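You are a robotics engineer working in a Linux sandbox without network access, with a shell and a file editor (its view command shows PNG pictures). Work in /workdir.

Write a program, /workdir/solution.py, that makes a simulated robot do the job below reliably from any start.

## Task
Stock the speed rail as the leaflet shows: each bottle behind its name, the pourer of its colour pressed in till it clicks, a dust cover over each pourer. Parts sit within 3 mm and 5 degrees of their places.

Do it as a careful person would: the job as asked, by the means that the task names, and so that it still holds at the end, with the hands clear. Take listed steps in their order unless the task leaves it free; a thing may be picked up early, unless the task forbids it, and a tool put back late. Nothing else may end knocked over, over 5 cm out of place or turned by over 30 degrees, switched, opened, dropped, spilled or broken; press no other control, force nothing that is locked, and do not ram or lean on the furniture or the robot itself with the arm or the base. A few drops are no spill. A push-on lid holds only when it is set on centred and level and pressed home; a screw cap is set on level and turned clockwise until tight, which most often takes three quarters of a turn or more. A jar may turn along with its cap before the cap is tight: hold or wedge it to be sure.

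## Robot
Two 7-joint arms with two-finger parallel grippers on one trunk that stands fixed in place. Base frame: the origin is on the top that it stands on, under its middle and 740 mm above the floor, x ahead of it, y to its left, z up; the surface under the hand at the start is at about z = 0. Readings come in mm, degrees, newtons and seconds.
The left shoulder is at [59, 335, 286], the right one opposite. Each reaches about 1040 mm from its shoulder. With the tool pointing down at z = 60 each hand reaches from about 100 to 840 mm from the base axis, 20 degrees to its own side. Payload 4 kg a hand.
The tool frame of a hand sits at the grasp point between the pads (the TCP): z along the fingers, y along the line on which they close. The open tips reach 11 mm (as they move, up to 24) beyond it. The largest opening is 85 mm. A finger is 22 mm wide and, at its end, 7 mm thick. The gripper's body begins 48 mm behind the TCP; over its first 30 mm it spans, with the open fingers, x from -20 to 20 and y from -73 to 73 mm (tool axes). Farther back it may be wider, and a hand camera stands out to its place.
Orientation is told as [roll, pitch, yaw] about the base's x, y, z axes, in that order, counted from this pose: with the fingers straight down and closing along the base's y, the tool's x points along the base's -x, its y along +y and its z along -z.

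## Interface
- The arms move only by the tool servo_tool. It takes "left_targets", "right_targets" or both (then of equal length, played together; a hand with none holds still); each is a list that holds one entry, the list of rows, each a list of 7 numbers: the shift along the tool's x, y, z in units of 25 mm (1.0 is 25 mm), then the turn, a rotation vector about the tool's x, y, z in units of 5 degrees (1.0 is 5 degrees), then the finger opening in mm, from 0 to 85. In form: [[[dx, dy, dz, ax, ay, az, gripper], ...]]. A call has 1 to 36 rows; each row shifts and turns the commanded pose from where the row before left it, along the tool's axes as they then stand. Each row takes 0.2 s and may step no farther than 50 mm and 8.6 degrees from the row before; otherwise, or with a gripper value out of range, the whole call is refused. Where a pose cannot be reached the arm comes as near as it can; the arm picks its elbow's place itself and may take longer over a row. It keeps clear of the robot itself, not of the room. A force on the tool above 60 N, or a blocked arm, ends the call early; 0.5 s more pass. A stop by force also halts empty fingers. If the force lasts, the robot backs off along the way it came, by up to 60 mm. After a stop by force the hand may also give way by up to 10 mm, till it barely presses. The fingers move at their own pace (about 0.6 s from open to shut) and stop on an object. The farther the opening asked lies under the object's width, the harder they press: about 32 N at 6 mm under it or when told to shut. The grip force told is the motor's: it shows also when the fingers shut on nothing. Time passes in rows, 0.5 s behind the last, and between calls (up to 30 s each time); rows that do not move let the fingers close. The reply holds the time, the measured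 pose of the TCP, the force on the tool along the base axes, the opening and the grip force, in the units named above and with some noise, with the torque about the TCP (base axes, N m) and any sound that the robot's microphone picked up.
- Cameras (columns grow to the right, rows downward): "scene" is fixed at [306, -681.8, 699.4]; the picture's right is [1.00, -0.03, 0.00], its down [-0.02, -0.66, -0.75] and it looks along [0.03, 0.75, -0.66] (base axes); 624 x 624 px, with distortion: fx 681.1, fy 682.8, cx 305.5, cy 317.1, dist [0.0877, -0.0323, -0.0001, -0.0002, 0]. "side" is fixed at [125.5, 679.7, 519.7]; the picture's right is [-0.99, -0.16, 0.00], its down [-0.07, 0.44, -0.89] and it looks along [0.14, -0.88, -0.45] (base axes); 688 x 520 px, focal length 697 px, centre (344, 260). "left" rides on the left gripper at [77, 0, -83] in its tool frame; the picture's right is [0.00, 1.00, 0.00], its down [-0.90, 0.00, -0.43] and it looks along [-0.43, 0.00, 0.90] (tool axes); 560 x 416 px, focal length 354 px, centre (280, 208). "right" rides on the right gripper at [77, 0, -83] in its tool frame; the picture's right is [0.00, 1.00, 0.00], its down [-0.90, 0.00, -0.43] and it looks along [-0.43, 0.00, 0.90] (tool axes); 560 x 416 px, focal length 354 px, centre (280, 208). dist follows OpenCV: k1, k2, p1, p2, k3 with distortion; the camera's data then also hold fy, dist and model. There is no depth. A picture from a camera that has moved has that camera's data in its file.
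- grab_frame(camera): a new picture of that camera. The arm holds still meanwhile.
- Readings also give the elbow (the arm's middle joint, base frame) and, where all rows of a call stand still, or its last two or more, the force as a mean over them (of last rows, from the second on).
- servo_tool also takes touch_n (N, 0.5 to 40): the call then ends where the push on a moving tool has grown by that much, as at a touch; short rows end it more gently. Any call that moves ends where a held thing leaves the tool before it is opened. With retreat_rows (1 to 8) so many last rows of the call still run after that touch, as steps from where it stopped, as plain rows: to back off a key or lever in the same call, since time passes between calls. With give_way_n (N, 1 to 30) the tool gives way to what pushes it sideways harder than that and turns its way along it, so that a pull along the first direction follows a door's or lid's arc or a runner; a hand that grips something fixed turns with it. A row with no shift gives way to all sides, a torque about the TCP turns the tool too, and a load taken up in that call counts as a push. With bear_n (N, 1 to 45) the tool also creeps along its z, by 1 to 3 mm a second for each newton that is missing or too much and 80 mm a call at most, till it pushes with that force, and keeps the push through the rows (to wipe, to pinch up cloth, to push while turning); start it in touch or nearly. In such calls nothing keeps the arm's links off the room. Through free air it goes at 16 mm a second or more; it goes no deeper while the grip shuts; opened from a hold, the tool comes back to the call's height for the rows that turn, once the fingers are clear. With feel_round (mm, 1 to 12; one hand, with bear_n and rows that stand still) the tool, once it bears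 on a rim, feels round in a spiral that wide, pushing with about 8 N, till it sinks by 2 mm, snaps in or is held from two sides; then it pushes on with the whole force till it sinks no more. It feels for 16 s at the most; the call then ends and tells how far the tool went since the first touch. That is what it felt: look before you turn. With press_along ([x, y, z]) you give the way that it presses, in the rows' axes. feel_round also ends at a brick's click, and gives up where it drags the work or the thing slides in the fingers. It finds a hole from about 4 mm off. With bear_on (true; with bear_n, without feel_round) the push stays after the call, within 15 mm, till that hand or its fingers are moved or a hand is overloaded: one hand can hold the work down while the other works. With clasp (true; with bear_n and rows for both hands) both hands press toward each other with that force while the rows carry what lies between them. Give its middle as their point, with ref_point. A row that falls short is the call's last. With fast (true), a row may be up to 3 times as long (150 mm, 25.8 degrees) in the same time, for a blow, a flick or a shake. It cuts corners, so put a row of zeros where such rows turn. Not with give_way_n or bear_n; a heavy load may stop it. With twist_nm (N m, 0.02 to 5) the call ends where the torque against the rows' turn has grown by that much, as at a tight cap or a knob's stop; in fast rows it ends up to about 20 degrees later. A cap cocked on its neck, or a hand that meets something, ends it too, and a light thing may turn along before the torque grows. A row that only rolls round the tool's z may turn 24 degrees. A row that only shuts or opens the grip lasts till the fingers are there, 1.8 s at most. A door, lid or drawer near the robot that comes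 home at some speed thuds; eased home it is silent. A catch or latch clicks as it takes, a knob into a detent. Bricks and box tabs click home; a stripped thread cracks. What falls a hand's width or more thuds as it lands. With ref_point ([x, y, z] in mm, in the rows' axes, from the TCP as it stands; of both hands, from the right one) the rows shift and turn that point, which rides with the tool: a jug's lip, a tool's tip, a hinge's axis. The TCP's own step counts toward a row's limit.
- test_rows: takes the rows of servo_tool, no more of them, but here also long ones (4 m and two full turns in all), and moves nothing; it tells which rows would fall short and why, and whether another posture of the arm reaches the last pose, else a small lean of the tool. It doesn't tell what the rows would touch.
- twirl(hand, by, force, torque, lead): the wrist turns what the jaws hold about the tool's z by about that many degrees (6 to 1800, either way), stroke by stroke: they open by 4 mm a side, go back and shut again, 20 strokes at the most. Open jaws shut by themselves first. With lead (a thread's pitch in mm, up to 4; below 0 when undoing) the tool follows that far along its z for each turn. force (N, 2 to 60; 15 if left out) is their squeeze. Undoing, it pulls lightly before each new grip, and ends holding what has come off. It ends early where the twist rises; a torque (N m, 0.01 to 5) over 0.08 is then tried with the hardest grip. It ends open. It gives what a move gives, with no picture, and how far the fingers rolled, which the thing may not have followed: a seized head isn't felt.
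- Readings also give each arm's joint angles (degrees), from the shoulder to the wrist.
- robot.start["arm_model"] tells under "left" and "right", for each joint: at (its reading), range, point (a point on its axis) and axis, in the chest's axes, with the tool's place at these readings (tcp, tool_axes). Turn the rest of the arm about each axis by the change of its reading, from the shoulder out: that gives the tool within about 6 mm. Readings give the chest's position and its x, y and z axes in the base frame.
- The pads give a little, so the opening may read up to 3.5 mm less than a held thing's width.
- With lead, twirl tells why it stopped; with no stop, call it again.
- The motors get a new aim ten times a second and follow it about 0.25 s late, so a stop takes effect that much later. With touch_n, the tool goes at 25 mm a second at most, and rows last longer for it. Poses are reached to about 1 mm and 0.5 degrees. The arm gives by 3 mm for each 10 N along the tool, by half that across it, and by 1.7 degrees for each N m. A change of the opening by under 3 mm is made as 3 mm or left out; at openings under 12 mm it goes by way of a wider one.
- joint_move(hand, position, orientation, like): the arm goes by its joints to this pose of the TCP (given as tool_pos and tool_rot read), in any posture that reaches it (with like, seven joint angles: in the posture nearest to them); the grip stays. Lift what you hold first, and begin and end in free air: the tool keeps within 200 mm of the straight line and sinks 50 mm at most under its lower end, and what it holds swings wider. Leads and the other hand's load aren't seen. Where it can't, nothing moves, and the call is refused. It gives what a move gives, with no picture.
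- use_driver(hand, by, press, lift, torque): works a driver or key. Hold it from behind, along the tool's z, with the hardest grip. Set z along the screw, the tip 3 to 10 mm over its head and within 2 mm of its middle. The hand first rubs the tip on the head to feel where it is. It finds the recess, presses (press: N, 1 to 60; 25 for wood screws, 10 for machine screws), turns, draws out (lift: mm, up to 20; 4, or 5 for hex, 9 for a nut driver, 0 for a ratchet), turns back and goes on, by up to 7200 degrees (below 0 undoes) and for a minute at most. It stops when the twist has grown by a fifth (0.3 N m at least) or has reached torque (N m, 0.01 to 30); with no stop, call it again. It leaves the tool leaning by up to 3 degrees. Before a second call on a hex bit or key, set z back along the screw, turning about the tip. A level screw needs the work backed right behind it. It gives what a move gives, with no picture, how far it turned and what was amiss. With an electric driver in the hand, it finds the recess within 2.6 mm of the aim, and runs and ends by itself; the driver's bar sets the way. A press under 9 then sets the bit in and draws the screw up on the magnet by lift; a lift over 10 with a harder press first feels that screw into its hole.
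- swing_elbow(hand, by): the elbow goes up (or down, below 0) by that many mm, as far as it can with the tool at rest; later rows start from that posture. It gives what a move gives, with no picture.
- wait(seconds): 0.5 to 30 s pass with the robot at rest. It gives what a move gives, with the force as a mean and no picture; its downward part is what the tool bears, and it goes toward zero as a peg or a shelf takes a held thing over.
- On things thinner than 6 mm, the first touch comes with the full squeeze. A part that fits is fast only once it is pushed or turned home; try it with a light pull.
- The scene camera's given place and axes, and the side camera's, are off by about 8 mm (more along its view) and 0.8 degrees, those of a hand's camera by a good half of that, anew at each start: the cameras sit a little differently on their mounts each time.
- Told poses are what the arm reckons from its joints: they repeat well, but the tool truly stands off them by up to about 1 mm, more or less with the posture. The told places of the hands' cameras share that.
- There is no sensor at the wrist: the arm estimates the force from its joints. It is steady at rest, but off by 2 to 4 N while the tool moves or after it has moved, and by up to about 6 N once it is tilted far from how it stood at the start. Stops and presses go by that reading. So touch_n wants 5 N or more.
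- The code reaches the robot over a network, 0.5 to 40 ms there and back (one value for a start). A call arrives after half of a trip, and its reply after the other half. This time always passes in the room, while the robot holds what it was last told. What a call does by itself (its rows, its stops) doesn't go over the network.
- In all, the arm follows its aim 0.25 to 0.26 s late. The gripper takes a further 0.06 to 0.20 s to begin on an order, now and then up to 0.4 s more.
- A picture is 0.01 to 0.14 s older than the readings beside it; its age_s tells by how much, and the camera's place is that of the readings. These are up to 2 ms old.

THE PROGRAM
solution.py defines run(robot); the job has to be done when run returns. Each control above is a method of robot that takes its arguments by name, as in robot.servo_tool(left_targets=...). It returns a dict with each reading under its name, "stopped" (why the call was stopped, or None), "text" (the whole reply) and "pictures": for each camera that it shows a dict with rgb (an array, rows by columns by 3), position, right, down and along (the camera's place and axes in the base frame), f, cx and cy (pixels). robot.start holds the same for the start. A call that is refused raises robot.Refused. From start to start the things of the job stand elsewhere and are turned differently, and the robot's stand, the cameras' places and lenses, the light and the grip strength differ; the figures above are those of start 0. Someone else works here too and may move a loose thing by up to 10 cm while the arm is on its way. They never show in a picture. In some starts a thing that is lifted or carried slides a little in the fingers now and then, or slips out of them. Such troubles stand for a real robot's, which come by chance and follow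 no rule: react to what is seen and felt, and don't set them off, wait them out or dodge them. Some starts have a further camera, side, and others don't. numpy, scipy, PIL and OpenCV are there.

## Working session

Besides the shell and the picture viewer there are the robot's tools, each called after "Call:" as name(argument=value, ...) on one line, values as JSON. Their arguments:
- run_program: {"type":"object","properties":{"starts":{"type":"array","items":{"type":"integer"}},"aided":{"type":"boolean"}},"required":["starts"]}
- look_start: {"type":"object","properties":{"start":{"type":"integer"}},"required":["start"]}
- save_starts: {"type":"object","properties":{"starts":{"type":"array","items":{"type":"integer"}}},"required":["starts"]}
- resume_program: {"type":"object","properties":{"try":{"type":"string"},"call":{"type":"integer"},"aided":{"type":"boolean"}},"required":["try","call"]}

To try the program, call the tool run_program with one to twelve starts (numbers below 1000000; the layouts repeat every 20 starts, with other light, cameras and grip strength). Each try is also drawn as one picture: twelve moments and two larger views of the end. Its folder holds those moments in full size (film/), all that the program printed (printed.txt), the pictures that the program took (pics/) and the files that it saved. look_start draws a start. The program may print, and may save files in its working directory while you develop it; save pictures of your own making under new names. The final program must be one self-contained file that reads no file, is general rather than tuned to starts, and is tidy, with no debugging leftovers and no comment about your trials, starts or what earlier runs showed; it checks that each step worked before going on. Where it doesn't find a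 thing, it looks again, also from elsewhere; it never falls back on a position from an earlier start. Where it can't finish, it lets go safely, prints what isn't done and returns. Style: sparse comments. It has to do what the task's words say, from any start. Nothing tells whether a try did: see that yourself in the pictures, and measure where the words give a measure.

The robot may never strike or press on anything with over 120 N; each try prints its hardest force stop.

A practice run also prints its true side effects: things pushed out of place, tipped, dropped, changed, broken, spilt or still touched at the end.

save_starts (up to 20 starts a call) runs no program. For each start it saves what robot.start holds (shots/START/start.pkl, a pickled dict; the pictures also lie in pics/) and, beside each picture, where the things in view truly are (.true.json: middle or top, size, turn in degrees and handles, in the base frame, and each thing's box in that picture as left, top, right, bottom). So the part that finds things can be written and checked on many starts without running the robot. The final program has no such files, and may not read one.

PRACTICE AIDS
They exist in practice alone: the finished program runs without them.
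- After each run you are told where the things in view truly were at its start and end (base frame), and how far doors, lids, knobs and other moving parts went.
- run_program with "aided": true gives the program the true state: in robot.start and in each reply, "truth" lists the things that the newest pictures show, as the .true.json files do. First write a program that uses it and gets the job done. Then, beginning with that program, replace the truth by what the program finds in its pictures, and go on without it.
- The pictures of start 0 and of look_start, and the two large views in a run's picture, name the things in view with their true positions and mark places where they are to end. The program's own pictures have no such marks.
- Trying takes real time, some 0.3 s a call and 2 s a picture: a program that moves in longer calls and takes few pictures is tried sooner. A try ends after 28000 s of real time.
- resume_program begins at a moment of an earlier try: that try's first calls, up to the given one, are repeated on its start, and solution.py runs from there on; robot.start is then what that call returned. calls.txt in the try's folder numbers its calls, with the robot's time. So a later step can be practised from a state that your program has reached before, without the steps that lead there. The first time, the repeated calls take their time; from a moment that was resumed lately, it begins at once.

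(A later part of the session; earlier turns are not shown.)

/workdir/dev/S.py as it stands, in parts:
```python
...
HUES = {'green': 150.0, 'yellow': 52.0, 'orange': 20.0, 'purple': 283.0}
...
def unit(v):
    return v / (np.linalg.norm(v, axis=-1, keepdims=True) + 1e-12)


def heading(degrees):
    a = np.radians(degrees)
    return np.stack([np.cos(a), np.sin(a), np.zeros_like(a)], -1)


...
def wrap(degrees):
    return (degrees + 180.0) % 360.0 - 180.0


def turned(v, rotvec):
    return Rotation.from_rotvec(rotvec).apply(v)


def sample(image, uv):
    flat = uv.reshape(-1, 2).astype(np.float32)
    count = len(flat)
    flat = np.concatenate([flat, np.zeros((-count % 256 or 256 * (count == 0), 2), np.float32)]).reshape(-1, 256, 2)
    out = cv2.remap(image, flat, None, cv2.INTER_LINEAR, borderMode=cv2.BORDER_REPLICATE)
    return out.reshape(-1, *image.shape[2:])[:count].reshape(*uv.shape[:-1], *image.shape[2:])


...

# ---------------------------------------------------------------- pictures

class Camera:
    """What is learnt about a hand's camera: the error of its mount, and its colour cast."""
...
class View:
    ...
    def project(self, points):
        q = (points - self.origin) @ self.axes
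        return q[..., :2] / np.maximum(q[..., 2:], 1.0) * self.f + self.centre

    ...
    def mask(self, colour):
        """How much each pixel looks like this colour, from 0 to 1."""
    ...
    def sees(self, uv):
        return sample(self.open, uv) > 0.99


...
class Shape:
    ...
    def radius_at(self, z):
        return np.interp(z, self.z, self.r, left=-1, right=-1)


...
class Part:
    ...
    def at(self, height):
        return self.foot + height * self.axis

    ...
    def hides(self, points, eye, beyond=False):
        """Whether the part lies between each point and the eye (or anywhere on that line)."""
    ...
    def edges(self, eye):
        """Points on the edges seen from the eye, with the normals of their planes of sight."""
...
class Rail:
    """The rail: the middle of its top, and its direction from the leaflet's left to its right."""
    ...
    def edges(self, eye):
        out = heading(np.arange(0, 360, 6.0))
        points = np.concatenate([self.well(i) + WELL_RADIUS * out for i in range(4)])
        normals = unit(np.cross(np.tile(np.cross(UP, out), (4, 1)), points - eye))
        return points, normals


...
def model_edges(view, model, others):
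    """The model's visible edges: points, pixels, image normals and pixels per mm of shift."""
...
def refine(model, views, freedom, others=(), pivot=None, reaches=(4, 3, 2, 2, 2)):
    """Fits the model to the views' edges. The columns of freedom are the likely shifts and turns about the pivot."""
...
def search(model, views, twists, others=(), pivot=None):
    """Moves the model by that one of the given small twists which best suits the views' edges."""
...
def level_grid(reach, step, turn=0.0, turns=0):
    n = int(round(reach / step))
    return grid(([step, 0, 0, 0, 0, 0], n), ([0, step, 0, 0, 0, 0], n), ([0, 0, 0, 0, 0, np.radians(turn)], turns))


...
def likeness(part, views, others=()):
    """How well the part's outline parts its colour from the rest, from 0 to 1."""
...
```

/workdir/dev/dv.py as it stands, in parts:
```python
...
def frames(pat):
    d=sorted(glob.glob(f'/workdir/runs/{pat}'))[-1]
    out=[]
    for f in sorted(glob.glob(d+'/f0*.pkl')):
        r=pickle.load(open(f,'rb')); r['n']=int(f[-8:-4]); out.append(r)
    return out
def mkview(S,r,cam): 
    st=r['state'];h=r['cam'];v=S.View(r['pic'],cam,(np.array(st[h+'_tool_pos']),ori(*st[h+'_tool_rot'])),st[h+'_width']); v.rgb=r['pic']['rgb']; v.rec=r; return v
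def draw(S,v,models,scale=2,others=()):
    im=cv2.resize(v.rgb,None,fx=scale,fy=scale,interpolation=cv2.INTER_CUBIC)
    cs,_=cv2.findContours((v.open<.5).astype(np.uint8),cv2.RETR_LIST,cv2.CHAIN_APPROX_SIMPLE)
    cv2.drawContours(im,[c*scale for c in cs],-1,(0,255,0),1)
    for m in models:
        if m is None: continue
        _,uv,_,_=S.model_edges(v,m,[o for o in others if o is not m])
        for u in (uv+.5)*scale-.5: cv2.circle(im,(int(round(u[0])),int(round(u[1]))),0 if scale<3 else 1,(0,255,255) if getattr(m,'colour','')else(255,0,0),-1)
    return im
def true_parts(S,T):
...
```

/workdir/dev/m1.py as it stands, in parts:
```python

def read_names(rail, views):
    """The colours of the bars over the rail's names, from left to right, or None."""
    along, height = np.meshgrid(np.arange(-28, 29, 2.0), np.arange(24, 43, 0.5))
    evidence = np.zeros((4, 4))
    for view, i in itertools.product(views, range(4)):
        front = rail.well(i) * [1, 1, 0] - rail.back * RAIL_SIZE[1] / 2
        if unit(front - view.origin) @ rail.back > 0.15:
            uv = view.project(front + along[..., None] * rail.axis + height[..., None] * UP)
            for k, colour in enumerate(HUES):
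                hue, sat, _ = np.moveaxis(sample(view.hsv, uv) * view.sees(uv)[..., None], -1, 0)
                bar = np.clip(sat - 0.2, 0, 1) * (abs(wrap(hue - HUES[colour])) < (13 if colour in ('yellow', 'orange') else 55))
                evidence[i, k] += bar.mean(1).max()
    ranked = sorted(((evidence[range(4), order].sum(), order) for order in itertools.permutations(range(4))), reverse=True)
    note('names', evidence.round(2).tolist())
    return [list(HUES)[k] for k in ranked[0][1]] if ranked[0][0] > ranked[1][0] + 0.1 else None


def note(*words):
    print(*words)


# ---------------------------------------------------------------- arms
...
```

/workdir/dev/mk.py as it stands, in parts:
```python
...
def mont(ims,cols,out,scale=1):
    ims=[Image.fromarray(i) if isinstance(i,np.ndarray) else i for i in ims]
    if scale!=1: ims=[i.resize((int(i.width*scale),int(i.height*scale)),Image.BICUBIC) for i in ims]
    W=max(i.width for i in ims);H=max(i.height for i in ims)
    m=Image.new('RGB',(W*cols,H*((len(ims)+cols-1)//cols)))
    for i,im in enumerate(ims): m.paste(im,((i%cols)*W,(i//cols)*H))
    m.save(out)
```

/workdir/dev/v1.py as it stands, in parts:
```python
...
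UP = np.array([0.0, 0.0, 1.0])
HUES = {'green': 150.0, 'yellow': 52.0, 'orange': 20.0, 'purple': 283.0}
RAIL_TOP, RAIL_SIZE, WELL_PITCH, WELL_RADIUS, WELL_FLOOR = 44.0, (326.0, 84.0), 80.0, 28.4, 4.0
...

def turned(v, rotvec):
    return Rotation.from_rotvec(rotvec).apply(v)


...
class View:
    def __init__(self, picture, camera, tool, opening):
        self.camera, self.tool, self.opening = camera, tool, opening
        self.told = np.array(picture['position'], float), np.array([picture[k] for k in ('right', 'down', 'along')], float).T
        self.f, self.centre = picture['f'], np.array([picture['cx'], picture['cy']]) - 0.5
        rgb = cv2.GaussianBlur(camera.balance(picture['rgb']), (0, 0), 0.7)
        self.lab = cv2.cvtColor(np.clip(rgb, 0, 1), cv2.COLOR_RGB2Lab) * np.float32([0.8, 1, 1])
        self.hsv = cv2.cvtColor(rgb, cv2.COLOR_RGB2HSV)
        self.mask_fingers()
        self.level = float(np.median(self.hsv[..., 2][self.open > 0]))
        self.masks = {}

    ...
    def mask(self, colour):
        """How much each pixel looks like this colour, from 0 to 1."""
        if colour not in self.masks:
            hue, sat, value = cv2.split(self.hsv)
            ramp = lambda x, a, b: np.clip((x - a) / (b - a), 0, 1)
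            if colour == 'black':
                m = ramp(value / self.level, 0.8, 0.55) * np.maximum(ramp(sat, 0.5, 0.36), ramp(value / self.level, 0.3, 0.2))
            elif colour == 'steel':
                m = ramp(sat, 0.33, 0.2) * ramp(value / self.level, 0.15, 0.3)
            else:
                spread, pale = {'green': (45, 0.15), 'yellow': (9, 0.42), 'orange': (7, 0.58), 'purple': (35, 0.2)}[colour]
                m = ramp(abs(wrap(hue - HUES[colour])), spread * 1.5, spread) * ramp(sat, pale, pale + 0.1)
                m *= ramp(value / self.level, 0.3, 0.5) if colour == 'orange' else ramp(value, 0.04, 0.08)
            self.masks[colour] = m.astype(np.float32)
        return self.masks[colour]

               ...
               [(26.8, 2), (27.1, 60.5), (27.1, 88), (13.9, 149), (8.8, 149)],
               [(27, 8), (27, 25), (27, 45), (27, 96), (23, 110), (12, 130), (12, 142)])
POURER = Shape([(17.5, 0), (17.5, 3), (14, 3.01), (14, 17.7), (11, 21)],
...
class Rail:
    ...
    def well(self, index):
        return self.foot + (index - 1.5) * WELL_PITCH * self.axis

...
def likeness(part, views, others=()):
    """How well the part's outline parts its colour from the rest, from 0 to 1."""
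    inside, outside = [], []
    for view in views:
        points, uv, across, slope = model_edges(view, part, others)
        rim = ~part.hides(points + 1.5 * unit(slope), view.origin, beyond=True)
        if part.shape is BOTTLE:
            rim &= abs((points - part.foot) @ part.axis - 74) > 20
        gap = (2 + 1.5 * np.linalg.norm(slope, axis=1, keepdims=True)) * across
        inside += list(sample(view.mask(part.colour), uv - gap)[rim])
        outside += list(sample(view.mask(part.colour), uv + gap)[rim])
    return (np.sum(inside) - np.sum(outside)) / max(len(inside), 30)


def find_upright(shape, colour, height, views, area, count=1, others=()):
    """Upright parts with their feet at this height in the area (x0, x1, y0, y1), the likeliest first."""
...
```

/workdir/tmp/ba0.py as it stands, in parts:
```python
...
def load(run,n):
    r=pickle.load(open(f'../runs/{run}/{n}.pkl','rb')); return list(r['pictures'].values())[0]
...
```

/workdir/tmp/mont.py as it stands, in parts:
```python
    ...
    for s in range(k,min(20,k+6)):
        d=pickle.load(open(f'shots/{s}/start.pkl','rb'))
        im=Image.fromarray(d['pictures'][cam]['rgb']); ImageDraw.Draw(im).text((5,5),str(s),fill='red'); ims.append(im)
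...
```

Call:
run_program(starts=[0], aided=true)

```text
start 0: the program crashed; ended at 48 s after 25 calls; force stops 0; side effects: none; picture: runs/006_start0/film.png
truly, at the start (base frame, mm): green house bottle middle [403.0, -329.0, 75.0], turned -120.0 degrees; dust cover middle [453.0, 99.0, 32.0], turned -67.0 degrees; yellow house bottle middle [291.0, 208.0, 75.0], turned -131.0 degrees; dust cover middle [445.0, -39.0, 32.0], turned -82.0 degrees; orange house bottle middle [309.0, -335.0, 75.0], turned 83.0 degrees; dust cover middle [450.0, -109.0, 32.0], turned -112.0 degrees; purple house bottle middle [374.0, 238.0, 75.0], turned -179.0 degrees; dust cover middle [480.0, -205.0, 32.0], turned -108.0 degrees; green pourer middle [226.0, -46.0, 49.0], turned -53.0 degrees; yellow pourer middle [233.0, 86.0, 49.0], turned 12.0 degrees; orange pourer middle [222.0, -112.0, 49.0], turned 77.0 degrees; purple pourer middle [229.0, 20.0, 49.0], turned 142.0 degrees; purple straw middle [415.0, 325.0, 88.0], turned -90.0 degrees; purple straw middle [370.0, 325.0, 88.0], turned -90.0 degrees; purple straw middle [325.0, 325.0, 88.0], turned -90.0 degrees; straw block middle [370.0, 325.0, 24.0], turned 0.0 degrees
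truly, at the end (base frame, mm): green house bottle middle [403.0, -329.0, 75.0], turned -120.0 degrees; dust cover middle [453.0, 99.0, 32.0], turned -67.0 degrees; yellow house bottle middle [291.0, 208.0, 75.0], turned -131.0 degrees; dust cover middle [445.0, -39.0, 32.0], turned -82.0 degrees; orange house bottle middle [309.0, -335.0, 75.0], turned 83.0 degrees; dust cover middle [450.0, -109.0, 32.0], turned -112.0 degrees; purple house bottle middle [374.0, 238.0, 75.0], turned -179.0 degrees; dust cover middle [480.0, -205.0, 32.0], turned -108.0 degrees; green pourer middle [226.0, -46.0, 49.0], turned -53.0 degrees; yellow pourer middle [233.0, 86.0, 49.0], turned 12.0 degrees; orange pourer middle [222.0, -112.0, 49.0], turned 77.0 degrees; purple pourer middle [229.0, 20.0, 49.0], turned 142.0 degrees; pourer block middle [228.0, -13.0, 15.0], turned -93.0 degrees; purple straw middle [325.0, 325.0, 88.0], turned -90.0 degrees; purple straw middle [370.0, 325.0, 88.0], turned -90.0 degrees; purple straw middle [415.0, 325.0, 88.0], turned -90.0 degrees
found green 0.0 []
found green 30.0 [([224.8, -46.8, 30.0], 0.84)]
found yellow 0.0 [([289.7, 208.4, 0.0], 0.64), ([255.5, 180.2, 0.0], 0.0)]
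found yellow 30.0 [([231.4, 85.4, 30.0], 0.8), ([290.7, 295.7, 30.0], 0.21)]
found orange 0.0 []
found orange 30.0 [([221.4, -112.9, 30.0], 0.79), ([578.4, -94.1, 30.0], 0.28)]
found purple 0.0 [([372.8, 239.0, 0.0], 0.42)]
found purple 30.0 [([228.2, 19.3, 30.0], 0.66), ([610.0, -113.9, 30.0], 0.34)]
covers [([452.4, 98.9, 0.0], 0.69), ([444.7, -39.8, 0.0], 0.68), ([449.6, -109.3, 0.0], 0.62), ([624.7, -130.9, 0.0], 0.43), ([404.4, -320.0, 0.0], 0.37), ([614.6, -44.7, 0.0], 0.27)]
camera [-0.8  4.   0.8] [-3.5  1.9 -2.2] rail [359.4 -60.8  44. ] -89.89
names [[0.03, 0.09, 0.0, 0.0], [0.0, 0.44, 0.0, 0.0], [0.0, 0.02, 0.52, 0.0], [0.09, 0.06, 0.14, 0.13]]
found green 0.0 [([402.2, -330.3, 0.0], 0.44), ([404.0, -404.2, 0.0], 0.03)]
found green 30.0 [([225.7, -45.0, 30.0], 0.74), ([436.2, -457.4, 30.0], 0.46)]
found yellow 0.0 [([295.1, 203.5, 0.0], 0.36), ([267.5, 252.0, 0.0], 0.3)]
found yellow 30.0 [([233.1, 87.2, 30.0], 0.77), ([587.7, -66.7, 30.0], 0.25)]
found orange 0.0 [([307.0, -335.4, 0.0], 0.85), ([308.1, -389.4, 0.0], 0.1)]
found orange 30.0 [([221.9, -111.0, 30.0], 0.7), ([313.5, -461.5, 30.0], 0.22)]
found purple 0.0 []
found purple 30.0 [([229.4, 21.1, 30.0], 0.58)]
covers [([479.5, -205.5, 0.0], 0.69), ([450.0, -108.4, 0.0], 0.63), ([445.7, -39.3, 0.0], 0.51), ([453.3, 103.1, 0.0], 0.36), ([369.0, 232.7, 0.0], 0.35), ([435.3, -467.7, 0.0], 0.33)]
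camera [ 4.4 -1.2 -3.9] [-3.2 -3.  -1.3] rail [360.5 -59.3  44. ] -90.33
names [[0.0, 0.16, 0.0, 0.0], [0.0, 0.34, 0.0, 0.0], [0.0, 0.0, 0.38, 0.0], [0.0, 0.01, 0.01, 0.01]]
None 10
== stock_bottle 0 call 25
Traceback (most recent call last):
  File "solution.py", line 896, in run
    _run(_Rec(robot))
    ~~~~^^^^^^^^^^^^^
  File "solution.py", line 869, in run
    Job(robot).work()
    ~~~~~~~~~~~~~~~^^
  File "solution.py", line 862, in work
    step(*args)
    ~~~~^^^^^^^
  File "solution.py", line 804, in stock_bottle
    key = BOTTLE, self.names[index]
                  ~~~~~~~~~~^^^^^^^
TypeError: 'NoneType' object is not subscriptable
```

```bash
cd /workdir/dev; cat > t4.py <<'E'
from dv import *
import S
fr=frames(sys.argv[1])
ims=[r['pic']['rgb'] for r in fr]
mont(ims,4,'/tmp/a.png',0.9)
E
cat mk.py; python t4.py 006*; cat ../runs/006*/calls.log | cut -c1-200
```

```text
import sys,pickle,numpy as np
from PIL import Image
def mont(ims,cols,out,scale=1):
    ims=[Image.fromarray(i) if isinstance(i,np.ndarray) else i for i in ims]
    if scale!=1: ims=[i.resize((int(i.width*scale),int(i.height*scale)),Image.BICUBIC) for i in ims]
    W=max(i.width for i in ims);H=max(i.height for i in ims)
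    m=Image.new('RGB',(W*cols,H*((len(ims)+cols-1)//cols)))
    for i,im in enumerate(ims): m.paste(im,((i%cols)*W,(i//cols)*H))
    m.save(out)
1 t=1.2 servo l [425.5, 173.6, 380.1] [0.0, 0.0, 0.0] F[-1.0, -0.6, 0.1] w85.1/0.0 ez694 j7 148  
2 t=3.5 joint l [329.9, 480.1, 380.2] [0.1, 0.2, 89.8] F[0.4, -1.4, 1.5] w85.1/0.0 ez707 j7 120  
3 t=4.4 servo r [469.7, -273.2, 380.2] [0.1, -0.1, -0.1] F[0.7, 0.6, -0.6] w85.1/0.2 ez656 j7 145  
4 t=8.5 joint r [329.8, -480.3, 379.8] [-0.2, 0.0, -90.0] F[0.8, -0.2, -0.2] w85.1/0.1 ez707 j7 119  
5 t=11.5 servo l [301.7, -1.0, 397.9] [0.1, 0.0, 90.3] F[-0.2, 1.1, 0.2] w85.1/0.0 ez686 j7 23  
6 pic left
7 t=14.8 servo l [401.6, 120.3, 398.6] [-0.1, 0.1, 180.0] F[0.9, -1.0, 1.8] w85.1/0.0 ez695 j7 -37  
8 pic left
9 t=17.4 servo l [367.6, -19.7, 222.5] [-0.1, 0.0, -179.6] F[0.5, 0.5, 0.7] w85.1/0.1 ez658 j7 -60  
10 pic left
11 t=20.5 servo l [367.6, -89.3, 222.0] [0.0, -0.2, 90.0] F[1.4, -0.2, 1.6] w85.1/0.1 ez607 j7 13  
12 pic left
13 t=23.6 servo l [282.7, -59.2, 222.1] [0.0, -0.3, 0.0] F[0.5, -0.6, 0.2] w85.1/0.1 ez598 j7 82  
14 pic left
15 t=31.5 servo l [329.7, 480.3, 379.5] [-0.2, -0.1, 90.1] F[0.6, 0.2, 0.4] w85.1/0.0 ez617 j7 70  
16 t=35.2 servo r [299.8, 0.7, 399.6] [0.2, 0.2, -90.1] F[0.3, 0.6, 0.2] w85.1/0.1 ez688 j7 24  
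17 pic right
18 t=39.1 servo r [400.0, -118.9, 400.2] [0.2, 0.1, -179.9] F[-0.5, 0.5, 1.0] w85.1/0.0 ez696 j7 -37  
19 pic right
20 t=41.5 servo r [359.3, -97.3, 223.5] [0.0, 0.3, -180.0] F[1.0, 1.0, 0.6] w85.1/0.0 ez689 j7 -47  
21 pic right
22 t=44.7 servo r [359.9, -27.7, 223.7] [0.4, -0.1, -90.1] F[-0.4, 0.2, 0.2] w85.1/0.0 ez660 j7 23  
23 pic right
24 t=47.8 servo r [274.7, -57.5, 223.1] [0.0, -0.1, 0.0] F[-0.3, 1.6, 0.8] w85.1/0.0 ez651 j7 92  
25 pic right
```

View /tmp/a.png

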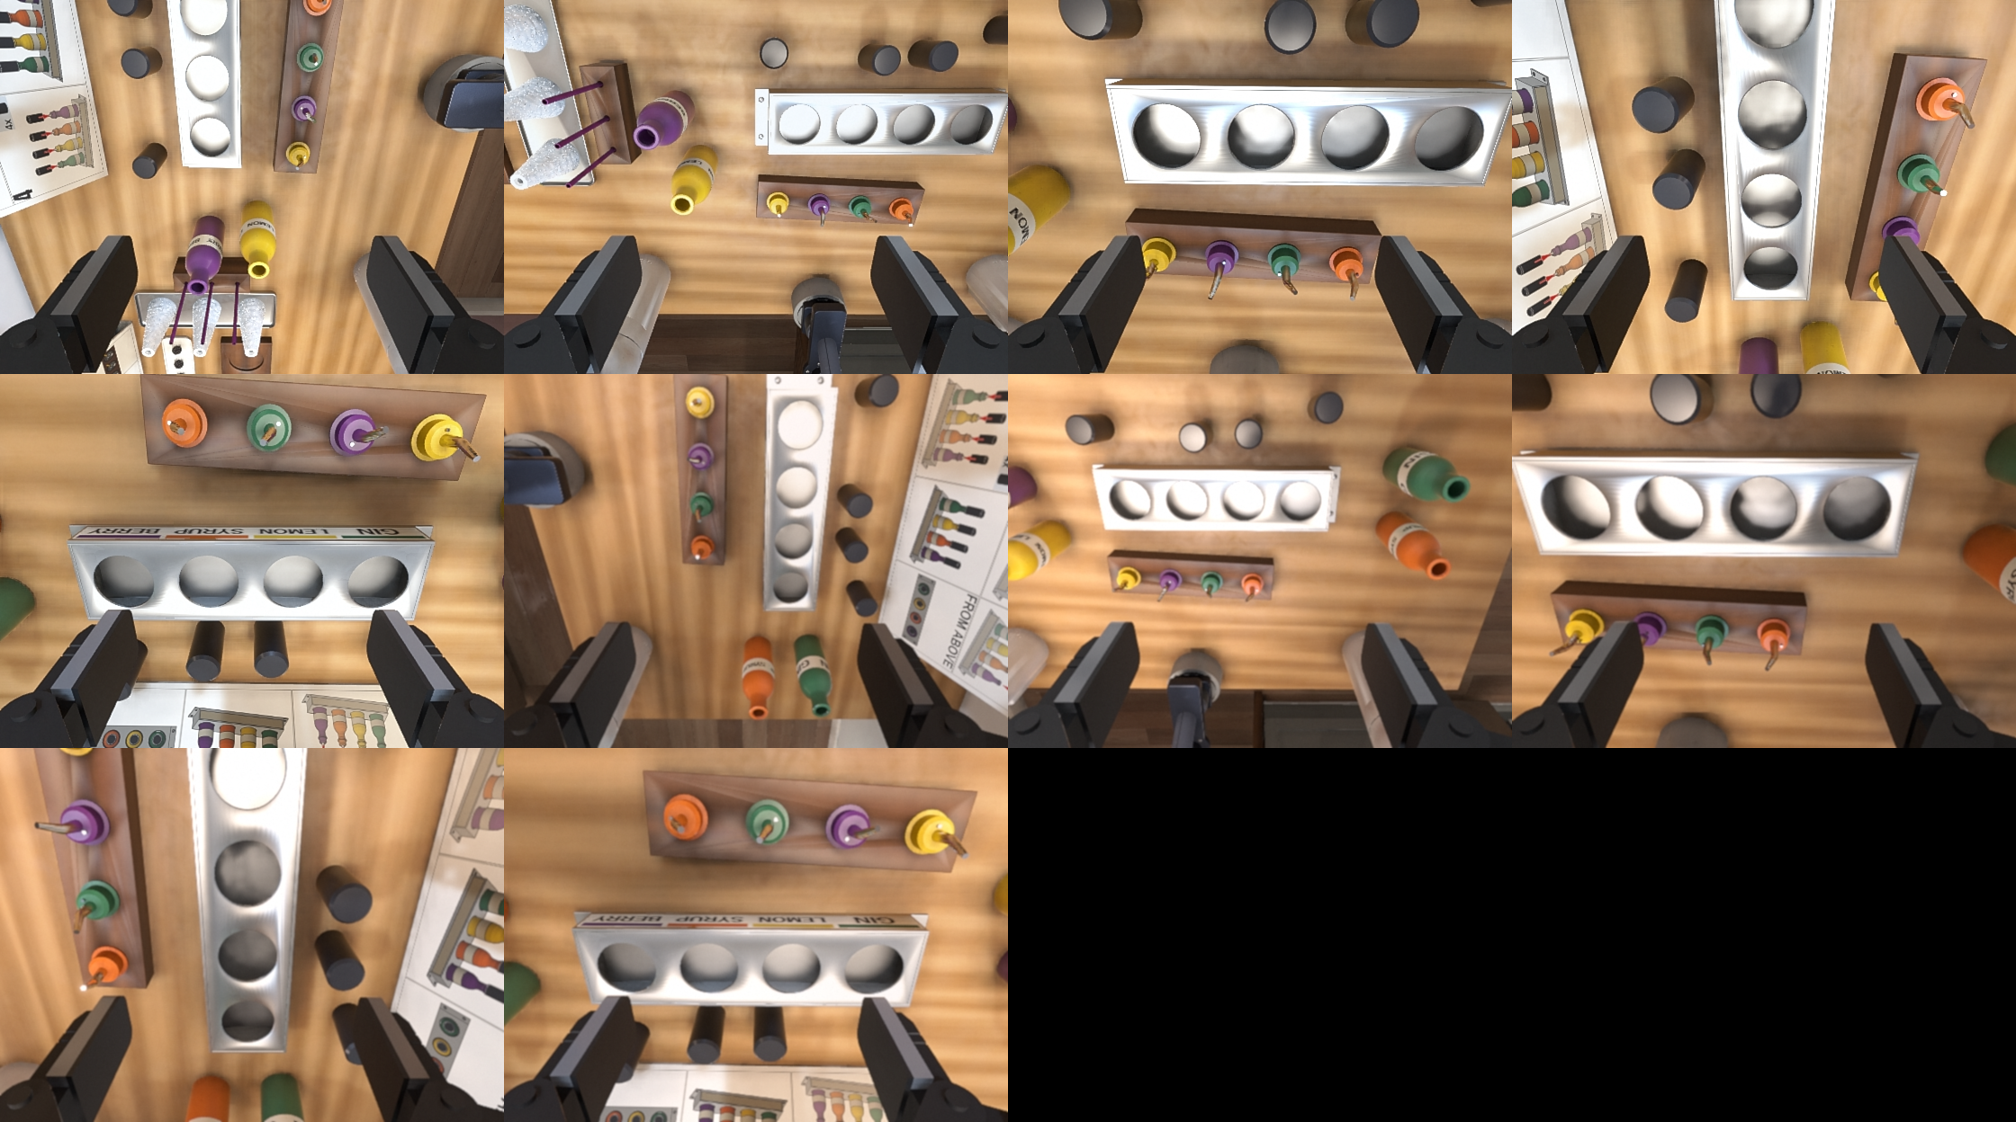

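```bash
cd /workdir/dev; cat > t5.py <<'E'
from dv import *
import S
fr=frames('006*')
out=[];out2=[]
for side,sh,tu,foot,b in(('left',[-0.8,4.,0.8],[-3.5,1.9,-2.2],[359.4,-60.8,44.],-89.89),('right',[4.4,-1.2,-3.9],[-3.2,-3.,-1.3],[360.5,-59.3,44.],-90.33)):
    cam=S.Camera();cam.shift=np.array(sh);cam.turn=np.array(tu)/1000;cam.known=True
    vs=[mkview(S,r,cam) for r in fr if r['cam']==side]
    rail=S.Rail(foot,S.heading(b));v=vs[-1]
    al,h=np.meshgrid(np.arange(-170,170,.25),np.arange(55,-10,-.25))
    front=rail.foot*[1,1,0]-rail.back*42
    uv=v.project(front+al[...,None]*rail.axis+h[...,None]*S.UP)
    im=cv2.remap(v.rgb,uv.astype(np.float32),None,cv2.INTER_CUBIC)
    for z in range(0,50,10): im[int((55-z)*4),:20]=(255,0,0)
    out.append(im)
    T=true_parts(S,fr[0]['truth']+vs[0].rec['truth']+vs[1].rec['truth'])
    for v in vs[:2]:
        B=[p for p in true_parts(S,v.rec['truth']) if p.shape is S.BOTTLE]
        for p in B:
            q=S.refine(p,[v],S.ON_TABLE)
            u=v.project(p.middle).astype(int)
            if not(40<u[0]<520 and 40<u[1]<380):continue
            print(side,p.colour,q.foot-p.foot,q.quality,S.likeness(q,[v]))
            im=draw(S,v,[q],3); m=cv2.resize((v.mask(p.colour)*255).astype(np.uint8),None,fx=3,fy=3)
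            for a in (im,np.dstack([m]*3)):
                a=np.pad(a,((200,200),(200,200),(0,0)));out2.append(a[u[1]*3+30:u[1]*3+400,u[0]*3+40:u[0]*3+360])
mont(out,1,'/tmp/a.png');mont(out2,6,'/tmp/b.png')
E
python t5.py
```

```text
left yellow [-0.88  0.13  0.  ] 0.90220773 0.6227467
left purple [-0.78  0.55  0.  ] 0.8681948 0.3354472
left yellow [-1.16  0.01  0.  ] 0.8895987 0.35441282
left purple [-1.45  0.49  0.  ] 0.7669767 0.22249606
right green [-0.4  -1.07  0.  ] 0.9048876 0.4399554
right orange [-1.43 -0.36  0.  ] 0.81263536 0.90352136
right green [-0.75 -1.32  0.  ] 0.7734849 0.31026196
right orange [-1.76 -0.22  0.  ] 0.8565109 0.7918459
```

View /tmp/a.png

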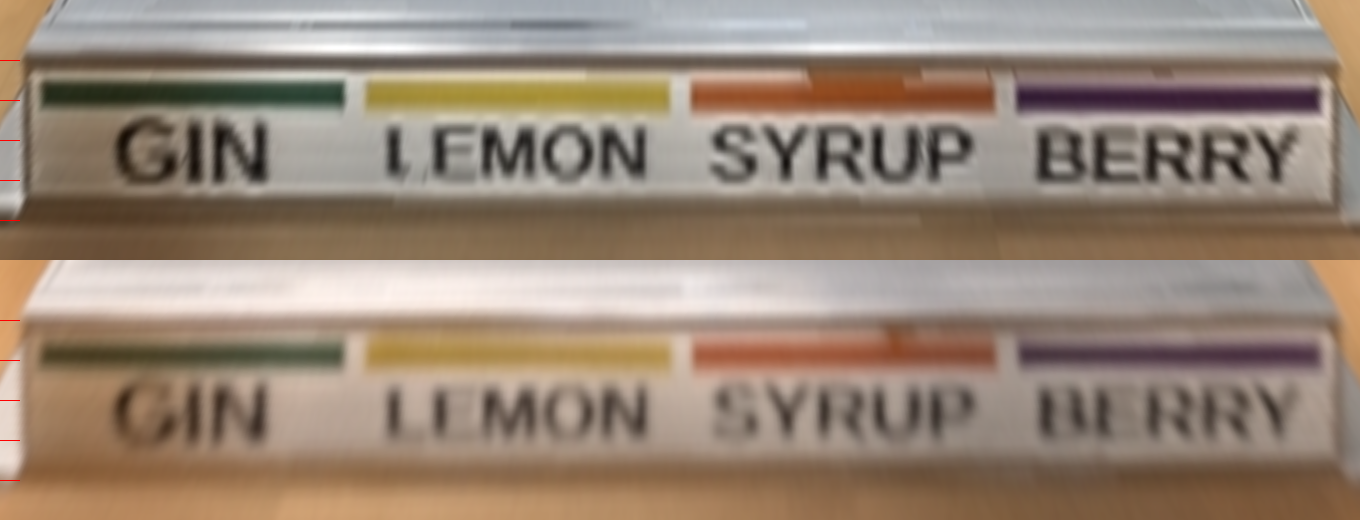

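View /tmp/b.png

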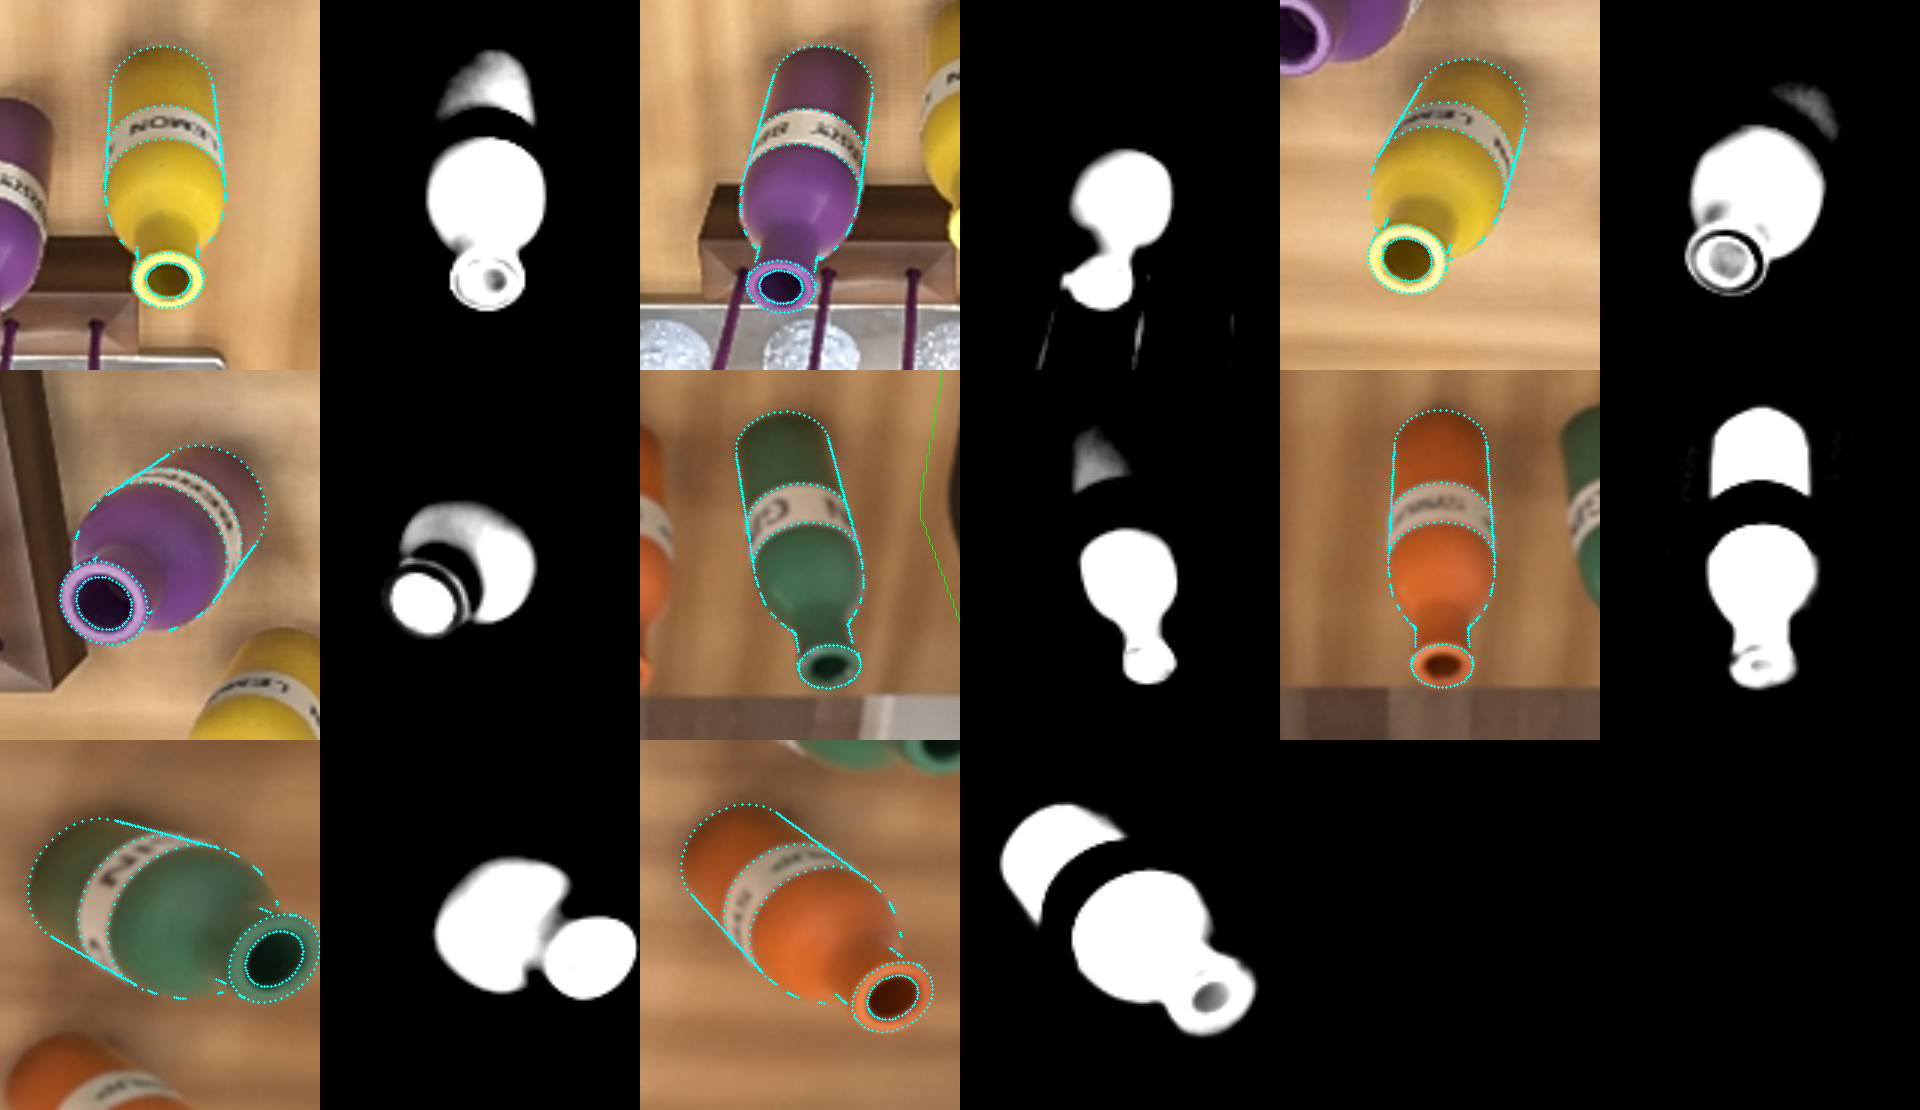

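```bash
cd /workdir/dev; ls ../runs; cat > t6.py <<'E'
from dv import *
import S,collections,os
D=collections.defaultdict(list)
for d in sorted(glob.glob('/workdir/runs/*'))+sorted(glob.glob('/workdir/shots/*')):
    if 'shots' in d:
        st=pickle.load(open(d+'/start.pkl','rb'))
        import json
        fr=[]
        for h in('left','right'):
            tj=glob.glob(d+f'/pics/*{h}.true.json')
            T=json.load(open(tj[0])); T=T if isinstance(T,list) else T.get('things',T)
            fr.append(dict(cam=h,pic=st['pictures'][h],truth=T,state=st))
    else:
        if not glob.glob(d+'/f0*.pkl'): continue
        fr=frames(os.path.basename(d))
    cams={h:S.Camera() for h in('left','right')}
    for r in fr:
        if r['cam'] not in cams or not r['truth']: continue
        v=mkview(S,r,cams[r['cam']])
        P=true_parts(S,r['truth'])
        for p in P:
            if len(S.model_edges(v,p,P)[0])<.8*len(p.edges(v.origin)[0]): continue
            q=S.refine(S.search(p,[v],S.level_grid(14,1)),[v],S.ON_TABLE)
            if q.quality<.6: continue
            near=S.unit((v.origin-q.foot)*[1,1,0])
            pts=[]
            for z in np.arange(q.shape.low+2,q.shape.high,2):
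                if q.shape is S.BOTTLE and 56<z<93: continue
                for a in np.radians(np.arange(-60,61,15)):
                    pts.append(q.at(z)+(q.shape.radius_at(z)+.1)*S.turned(near,S.UP*a))
            pts=np.array(pts);uv=v.project(pts);k=v.sees(uv)&~q.hides(pts,v.origin)
            x=S.sample(v.hsv,uv[k]);x[:,2]/=v.level
            D[p.colour,q.shape.high].append(x)
        x=v.hsv[v.open>0][::97].copy();x[:,2]/=v.level;D['bg',0].append(x)
pickle.dump(dict(D),open('/tmp/D.pkl','wb'))
cols={'green':(0,255,0),'yellow':(255,255,0),'orange':(255,100,0),'purple':(255,0,255),'black':(0,150,255)}
im=np.zeros((2,400,1440,3),np.uint8)
for k in [('bg',0)]+[k for k in D if k[0]!='bg']:
    x=np.concatenate(D[k]);c=cols.get(k[0],(90,90,90))
    x=x[np.random.permutation(len(x))[:6000 if k[0]!='bg' else 200000]]
    h=((x[:,0]+130)%360*4).astype(int)%1440
    im[0,np.clip(399-x[:,1]*399,0,399).astype(int),h]=c
    if k[0]!='black': im[1,np.clip(399-x[:,2]*200,0,399).astype(int),h]=c
    print(k,len(D[k]),np.percentile(S.wrap(x[:,0]-S.HUES.get(k[0],30))+S.HUES.get(k[0],30),[2,10,50,90,98]),np.percentile(x[:,1],[2,10,50,90,98]),np.percentile(x[:,2],[2,10,50,90,98]))
for h in range(0,360,30): im[:,:8,(h+130)%360*4]=255;cv2.putText(im[0],str(h),((h+130)%360*4,20),0,.4,(255,255,255))
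mont(list(im),1,'/tmp/a.png')
E
python t6.py
```

```text
002_start0
003_start0
004_start0
005_start21
005_start24
005_start36
005_start37
006_start0
('bg', 0) 90 [19.89 29.88 34.28 57.03 88.67] [0.07 0.12 0.48 0.57 0.63] [0.33 0.59 1.   1.33 1.57]
('black', np.float64(64.0)) 182 [26.5  28.88 31.28 33.25 35.31] [0.2  0.39 0.53 0.6  0.64] [0.24 0.29 0.43 0.63 0.76]
('yellow', np.float64(150.0)) 9 [34.64 36.97 41.77 46.14 48.74] [0.62 0.69 0.8  0.84 0.86] [0.64 0.72 0.9  1.14 1.26]
('purple', np.float64(150.0)) 20 [226.65 309.4  351.99 388.45 393.21] [0.29 0.34 0.42 0.51 0.56] [0.43 0.48 0.62 0.88 1.  ]
('yellow', np.float64(21.0)) 31 [37.65 41.32 43.8  48.37 56.81] [0.54 0.64 0.8  0.94 0.97] [0.59 0.69 0.92 1.28 1.43]
('purple', np.float64(21.0)) 40 [197.14 306.47 317.4  334.36 376.76] [0.23 0.28 0.42 0.57 0.61] [0.26 0.3  0.5  0.7  0.81]
('orange', np.float64(21.0)) 28 [18.95 20.06 21.92 23.83 26.25] [0.56 0.66 0.81 0.92 0.94] [0.6  0.66 0.88 1.22 1.35]
('green', np.float64(21.0)) 39 [ 49.54  87.41 119.72 129.78 135.11] [0.25 0.28 0.37 0.44 0.48] [0.25 0.29 0.48 0.72 0.81]
('orange', np.float64(150.0)) 9 [21.47 22.09 23.32 25.85 27.84] [0.62 0.7  0.79 0.84 0.85] [0.61 0.69 0.91 1.13 1.26]
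('green', np.float64(150.0)) 21 [ 35.58  38.67  77.26 125.48 133.36] [0.29 0.33 0.39 0.5  0.53] [0.38 0.44 0.57 0.78 0.94]
```

View /tmp/a.png

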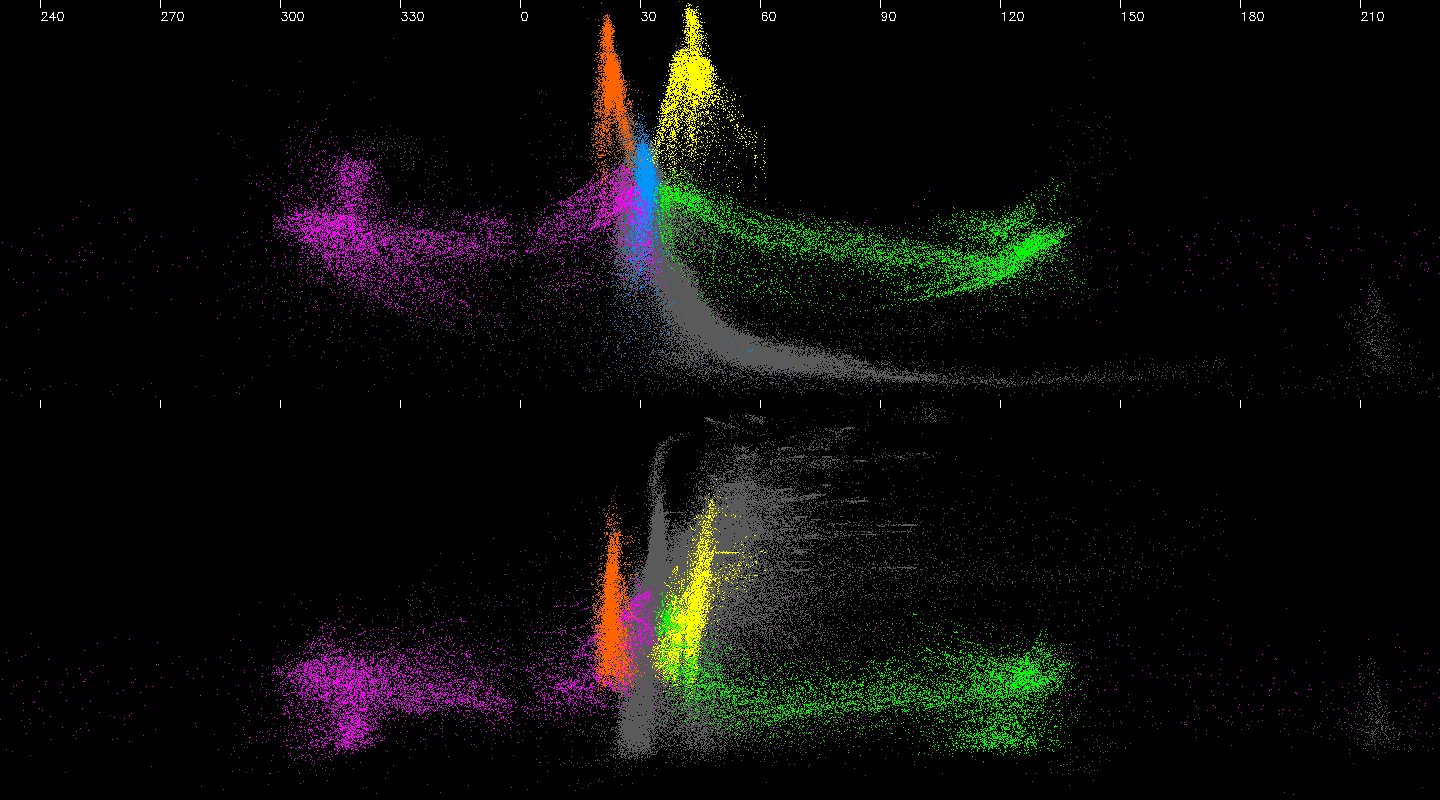

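```bash
cd /workdir/dev; python - <<'E'
s=open('v1.py').read()
s=s.replace("HUES = {'green': 150.0, 'yellow': 52.0, 'orange': 20.0, 'purple': 283.0}",
"""# For each colour, along the hue: how well the hue suits it, and the least saturation.
HUES = {'green': ([48, 62, 170, 195], [0.24, 0.22, 0.18, 0.18]), 'yellow': ([35, 38, 55, 70], [0.66, 0.6, 0.3, 0.3]),
        'orange': ([8, 14, 26, 29], [0.48, 0.5, 0.62, 0.66]), 'purple': ([-105, -85, 2, 14], [0.15, 0.15, 0.2, 0.25])}""")
old=s[s.index("            ramp = lambda"):s.index("            self.masks[colour] = m")]
new="""            hue, value = (hue + 130) % 360 - 130, value / self.level
            if colour == 'black':
                m = ramp(value, 0.85, 0.6) * ramp(sat, 0.75, 0.65) * (1 - self.mask('green') - self.mask('purple'))
            elif colour == 'steel':
                m = ramp(sat, 0.33, 0.2) * ramp(value, 0.15, 0.3)
            else:
                hues, pale = HUES[colour]
                m = np.interp(hue, hues, [0, 1, 1, 0]) * ramp(sat - np.interp(hue, hues, pale), 0, 0.08)
                m *= ramp(value, 0.35, 0.5) if colour in ('orange', 'yellow') else ramp(value, 0.1, 0.18)
"""
s=s.replace(old,new)
s=s.replace("def turned(v","def ramp(x, none, full):\n    return np.clip((x - none) / (full - none), 0, 1)\n\n\ndef turned(v")
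s=s.replace("[(27, 8), (27, 25), (27, 45), (27, 96), (23, 110), (12, 130), (12, 142)])","[(25, 104), (22, 111), (19, 116), (14, 122), (13, 140), (16, 149)])")
s=s.replace("rim &= abs((points - part.foot) @ part.axis - 74) > 20","rim &= (points - part.foot) @ part.axis > 94")
open('v1.py','w').write(s)
s=open('m1.py').read()
old=s[s.index("def read_names"):s.index("def note")]
new='''def read_names(rail, views):
    """The colours of the bars over the rail's names, from left to right, or None."""
    tints = {'green': (-1.3, -0.7, -1.1), 'yellow': (0.05, -0.1, -1.1), 'orange': (0.0, -0.7, -1.3), 'purple': (-0.9, -1.5, -0.7)}
    along, height = np.meshgrid(np.arange(-30, 31, 2.0), np.arange(4, 40, 0.5))
    misfit = np.zeros((4, 4))
    for view, i in itertools.product(views, range(4)):
        front = rail.well(i) * [1, 1, 0] - rail.back * RAIL_SIZE[1] / 2
        uv = view.project(front + along[..., None] * rail.axis + height[..., None] * UP)
        if unit(front - view.origin) @ rail.back > 0.25 and view.sees(uv).all():
            patch = np.log(sample(view.rgb, uv) + 0.02)
            white = np.percentile(patch[height[:, 0] < 25], 85, axis=(0, 1))
            bar = np.median(patch[abs(height[:, 0] - 31.5) < 2], axis=(0, 1)) - white
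            note('bar', i, bar.round(2))
            chroma = unit(bar - bar.mean())
            misfit[i] += [1 - chroma @ unit(np.array(tints[c]) - np.mean(tints[c])) for c in HUES]
    ranked = sorted((misfit[range(4), order].sum(), order) for order in itertools.permutations(range(4)))
    note('names', round(ranked[0][0], 2), round(ranked[1][0], 2))
    return [list(HUES)[k] for k in ranked[0][1]] if ranked[0][0] < 0.5 * ranked[1][0] else None


'''
s=s.replace(old,new)
open('m1.py','w').write(s)
s=open('v1.py').read()
s=s.replace("rgb = cv2.GaussianBlur(camera","rgb = self.rgb = cv2.GaussianBlur(camera")
open('v1.py','w').write(s)
s=open('dv.py').read()
s=s.replace("v.rgb=r['pic']['rgb']","v.raw=r['pic']['rgb']").replace("cv2.resize(v.rgb","cv2.resize(v.raw")
open('dv.py','w').write(s)
E
cat > mk.sh <<'E'
cd /workdir/dev; cat v1.py m1.py > S.py; cat S.py rec.py > ../solution.py
E
sh mk.sh; cat > t7.py <<'E'
from dv import *
import S
fr=frames('006*')
for side,sh,tu,foot,b in(('left',[-0.8,4.,0.8],[-3.5,1.9,-2.2],[359.4,-60.8,44.],-89.89),('right',[4.4,-1.2,-3.9],[-3.2,-3.,-1.3],[360.5,-59.3,44.],-90.33)):
    cam=S.Camera();cam.shift=np.array(sh);cam.turn=np.array(tu)/1000;cam.known=True
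    vs=[mkview(S,r,cam) for r in fr if r['cam']==side]
    rail=S.Rail(foot,S.heading(b))
    print(S.read_names(rail,vs))
    for c in S.HUES:
        for shape,h in((S.BOTTLE,0.),(S.POURER,30.)):
            print(c,h,[(p.foot[:2].round().tolist(),round(float(p.quality),2)) for p in S.find_upright(shape,c,h,vs,S.COUNTER)[:3]])
    print([(p.foot[:2].round().tolist(),round(float(p.quality),2)) for p in S.find_upright(S.COVER,'black',0.,vs,(120,620,-580,580),5)[:7]])
E
time python t7.py
```

```text
bar 0 [-0.87 -0.72 -0.91]
bar 1 [ 0.05 -0.05 -0.65]
bar 2 [-0.11 -0.59 -0.97]
bar 3 [-0.55 -0.82 -0.52]
names 0.15 0.36
['green', 'yellow', 'orange', 'purple']
green 0.0 [([331.0, -230.0], 0.18)]
green 30.0 [([225.0, -47.0], 0.83), ([561.0, 102.0], 0.25), ([592.0, -30.0], 0.23)]
yellow 0.0 [([290.0, 208.0], 0.94)]
yellow 30.0 [([232.0, 85.0], 0.84), ([584.0, -71.0], 0.26), ([304.0, 190.0], 0.23)]
orange 0.0 []
orange 30.0 [([222.0, -113.0], 0.8), ([581.0, -97.0], 0.29)]
purple 0.0 [([373.0, 239.0], 0.8)]
purple 30.0 [([228.0, 19.0], 0.83), ([393.0, 341.0], 0.3), ([370.0, 266.0], 0.23)]
[([480.0, -206.0], 0.86), ([452.0, 99.0], 0.85), ([445.0, -40.0], 0.76), ([450.0, -109.0], 0.74), ([622.0, -73.0], 0.34), ([617.0, 560.0], 0.32), ([323.0, 306.0], 0.28)]
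bar 0 [-0.57 -0.52 -0.69]
bar 1 [ 0.05 -0.03 -0.39]
bar 2 [ 0.02 -0.33 -0.51]
bar 3 [-0.36 -0.49 -0.32]
names 0.55 0.77
None
green 0.0 [([402.0, -331.0], 0.88)]
green 30.0 [([226.0, -45.0], 0.75), ([435.0, -457.0], 0.41), ([567.0, 102.0], 0.26)]
yellow 0.0 [([303.0, 191.0], 0.21), ([329.0, 153.0], 0.16)]
yellow 30.0 [([233.0, 88.0], 0.84), ([310.0, 186.0], 0.27), ([588.0, -65.0], 0.24)]
orange 0.0 [([307.0, -335.0], 0.91), ([350.0, -272.0], 0.07)]
orange 30.0 [([222.0, -111.0], 0.75), ([313.0, -461.0], 0.22), ([322.0, -305.0], 0.21)]
purple 0.0 [([405.0, 151.0], 0.0)]
purple 30.0 [([229.0, 22.0], 0.78), ([374.0, 212.0], 0.23)]
[([455.0, 100.0], 0.83), ([480.0, -206.0], 0.8), ([450.0, -109.0], 0.77), ([446.0, -39.0], 0.7), ([609.0, -65.0], 0.3), ([345.0, -556.0], 0.27), ([358.0, -327.0], 0.21)]
real	0m6.428s
user	0m6.938s
sys	0m0.220s
```

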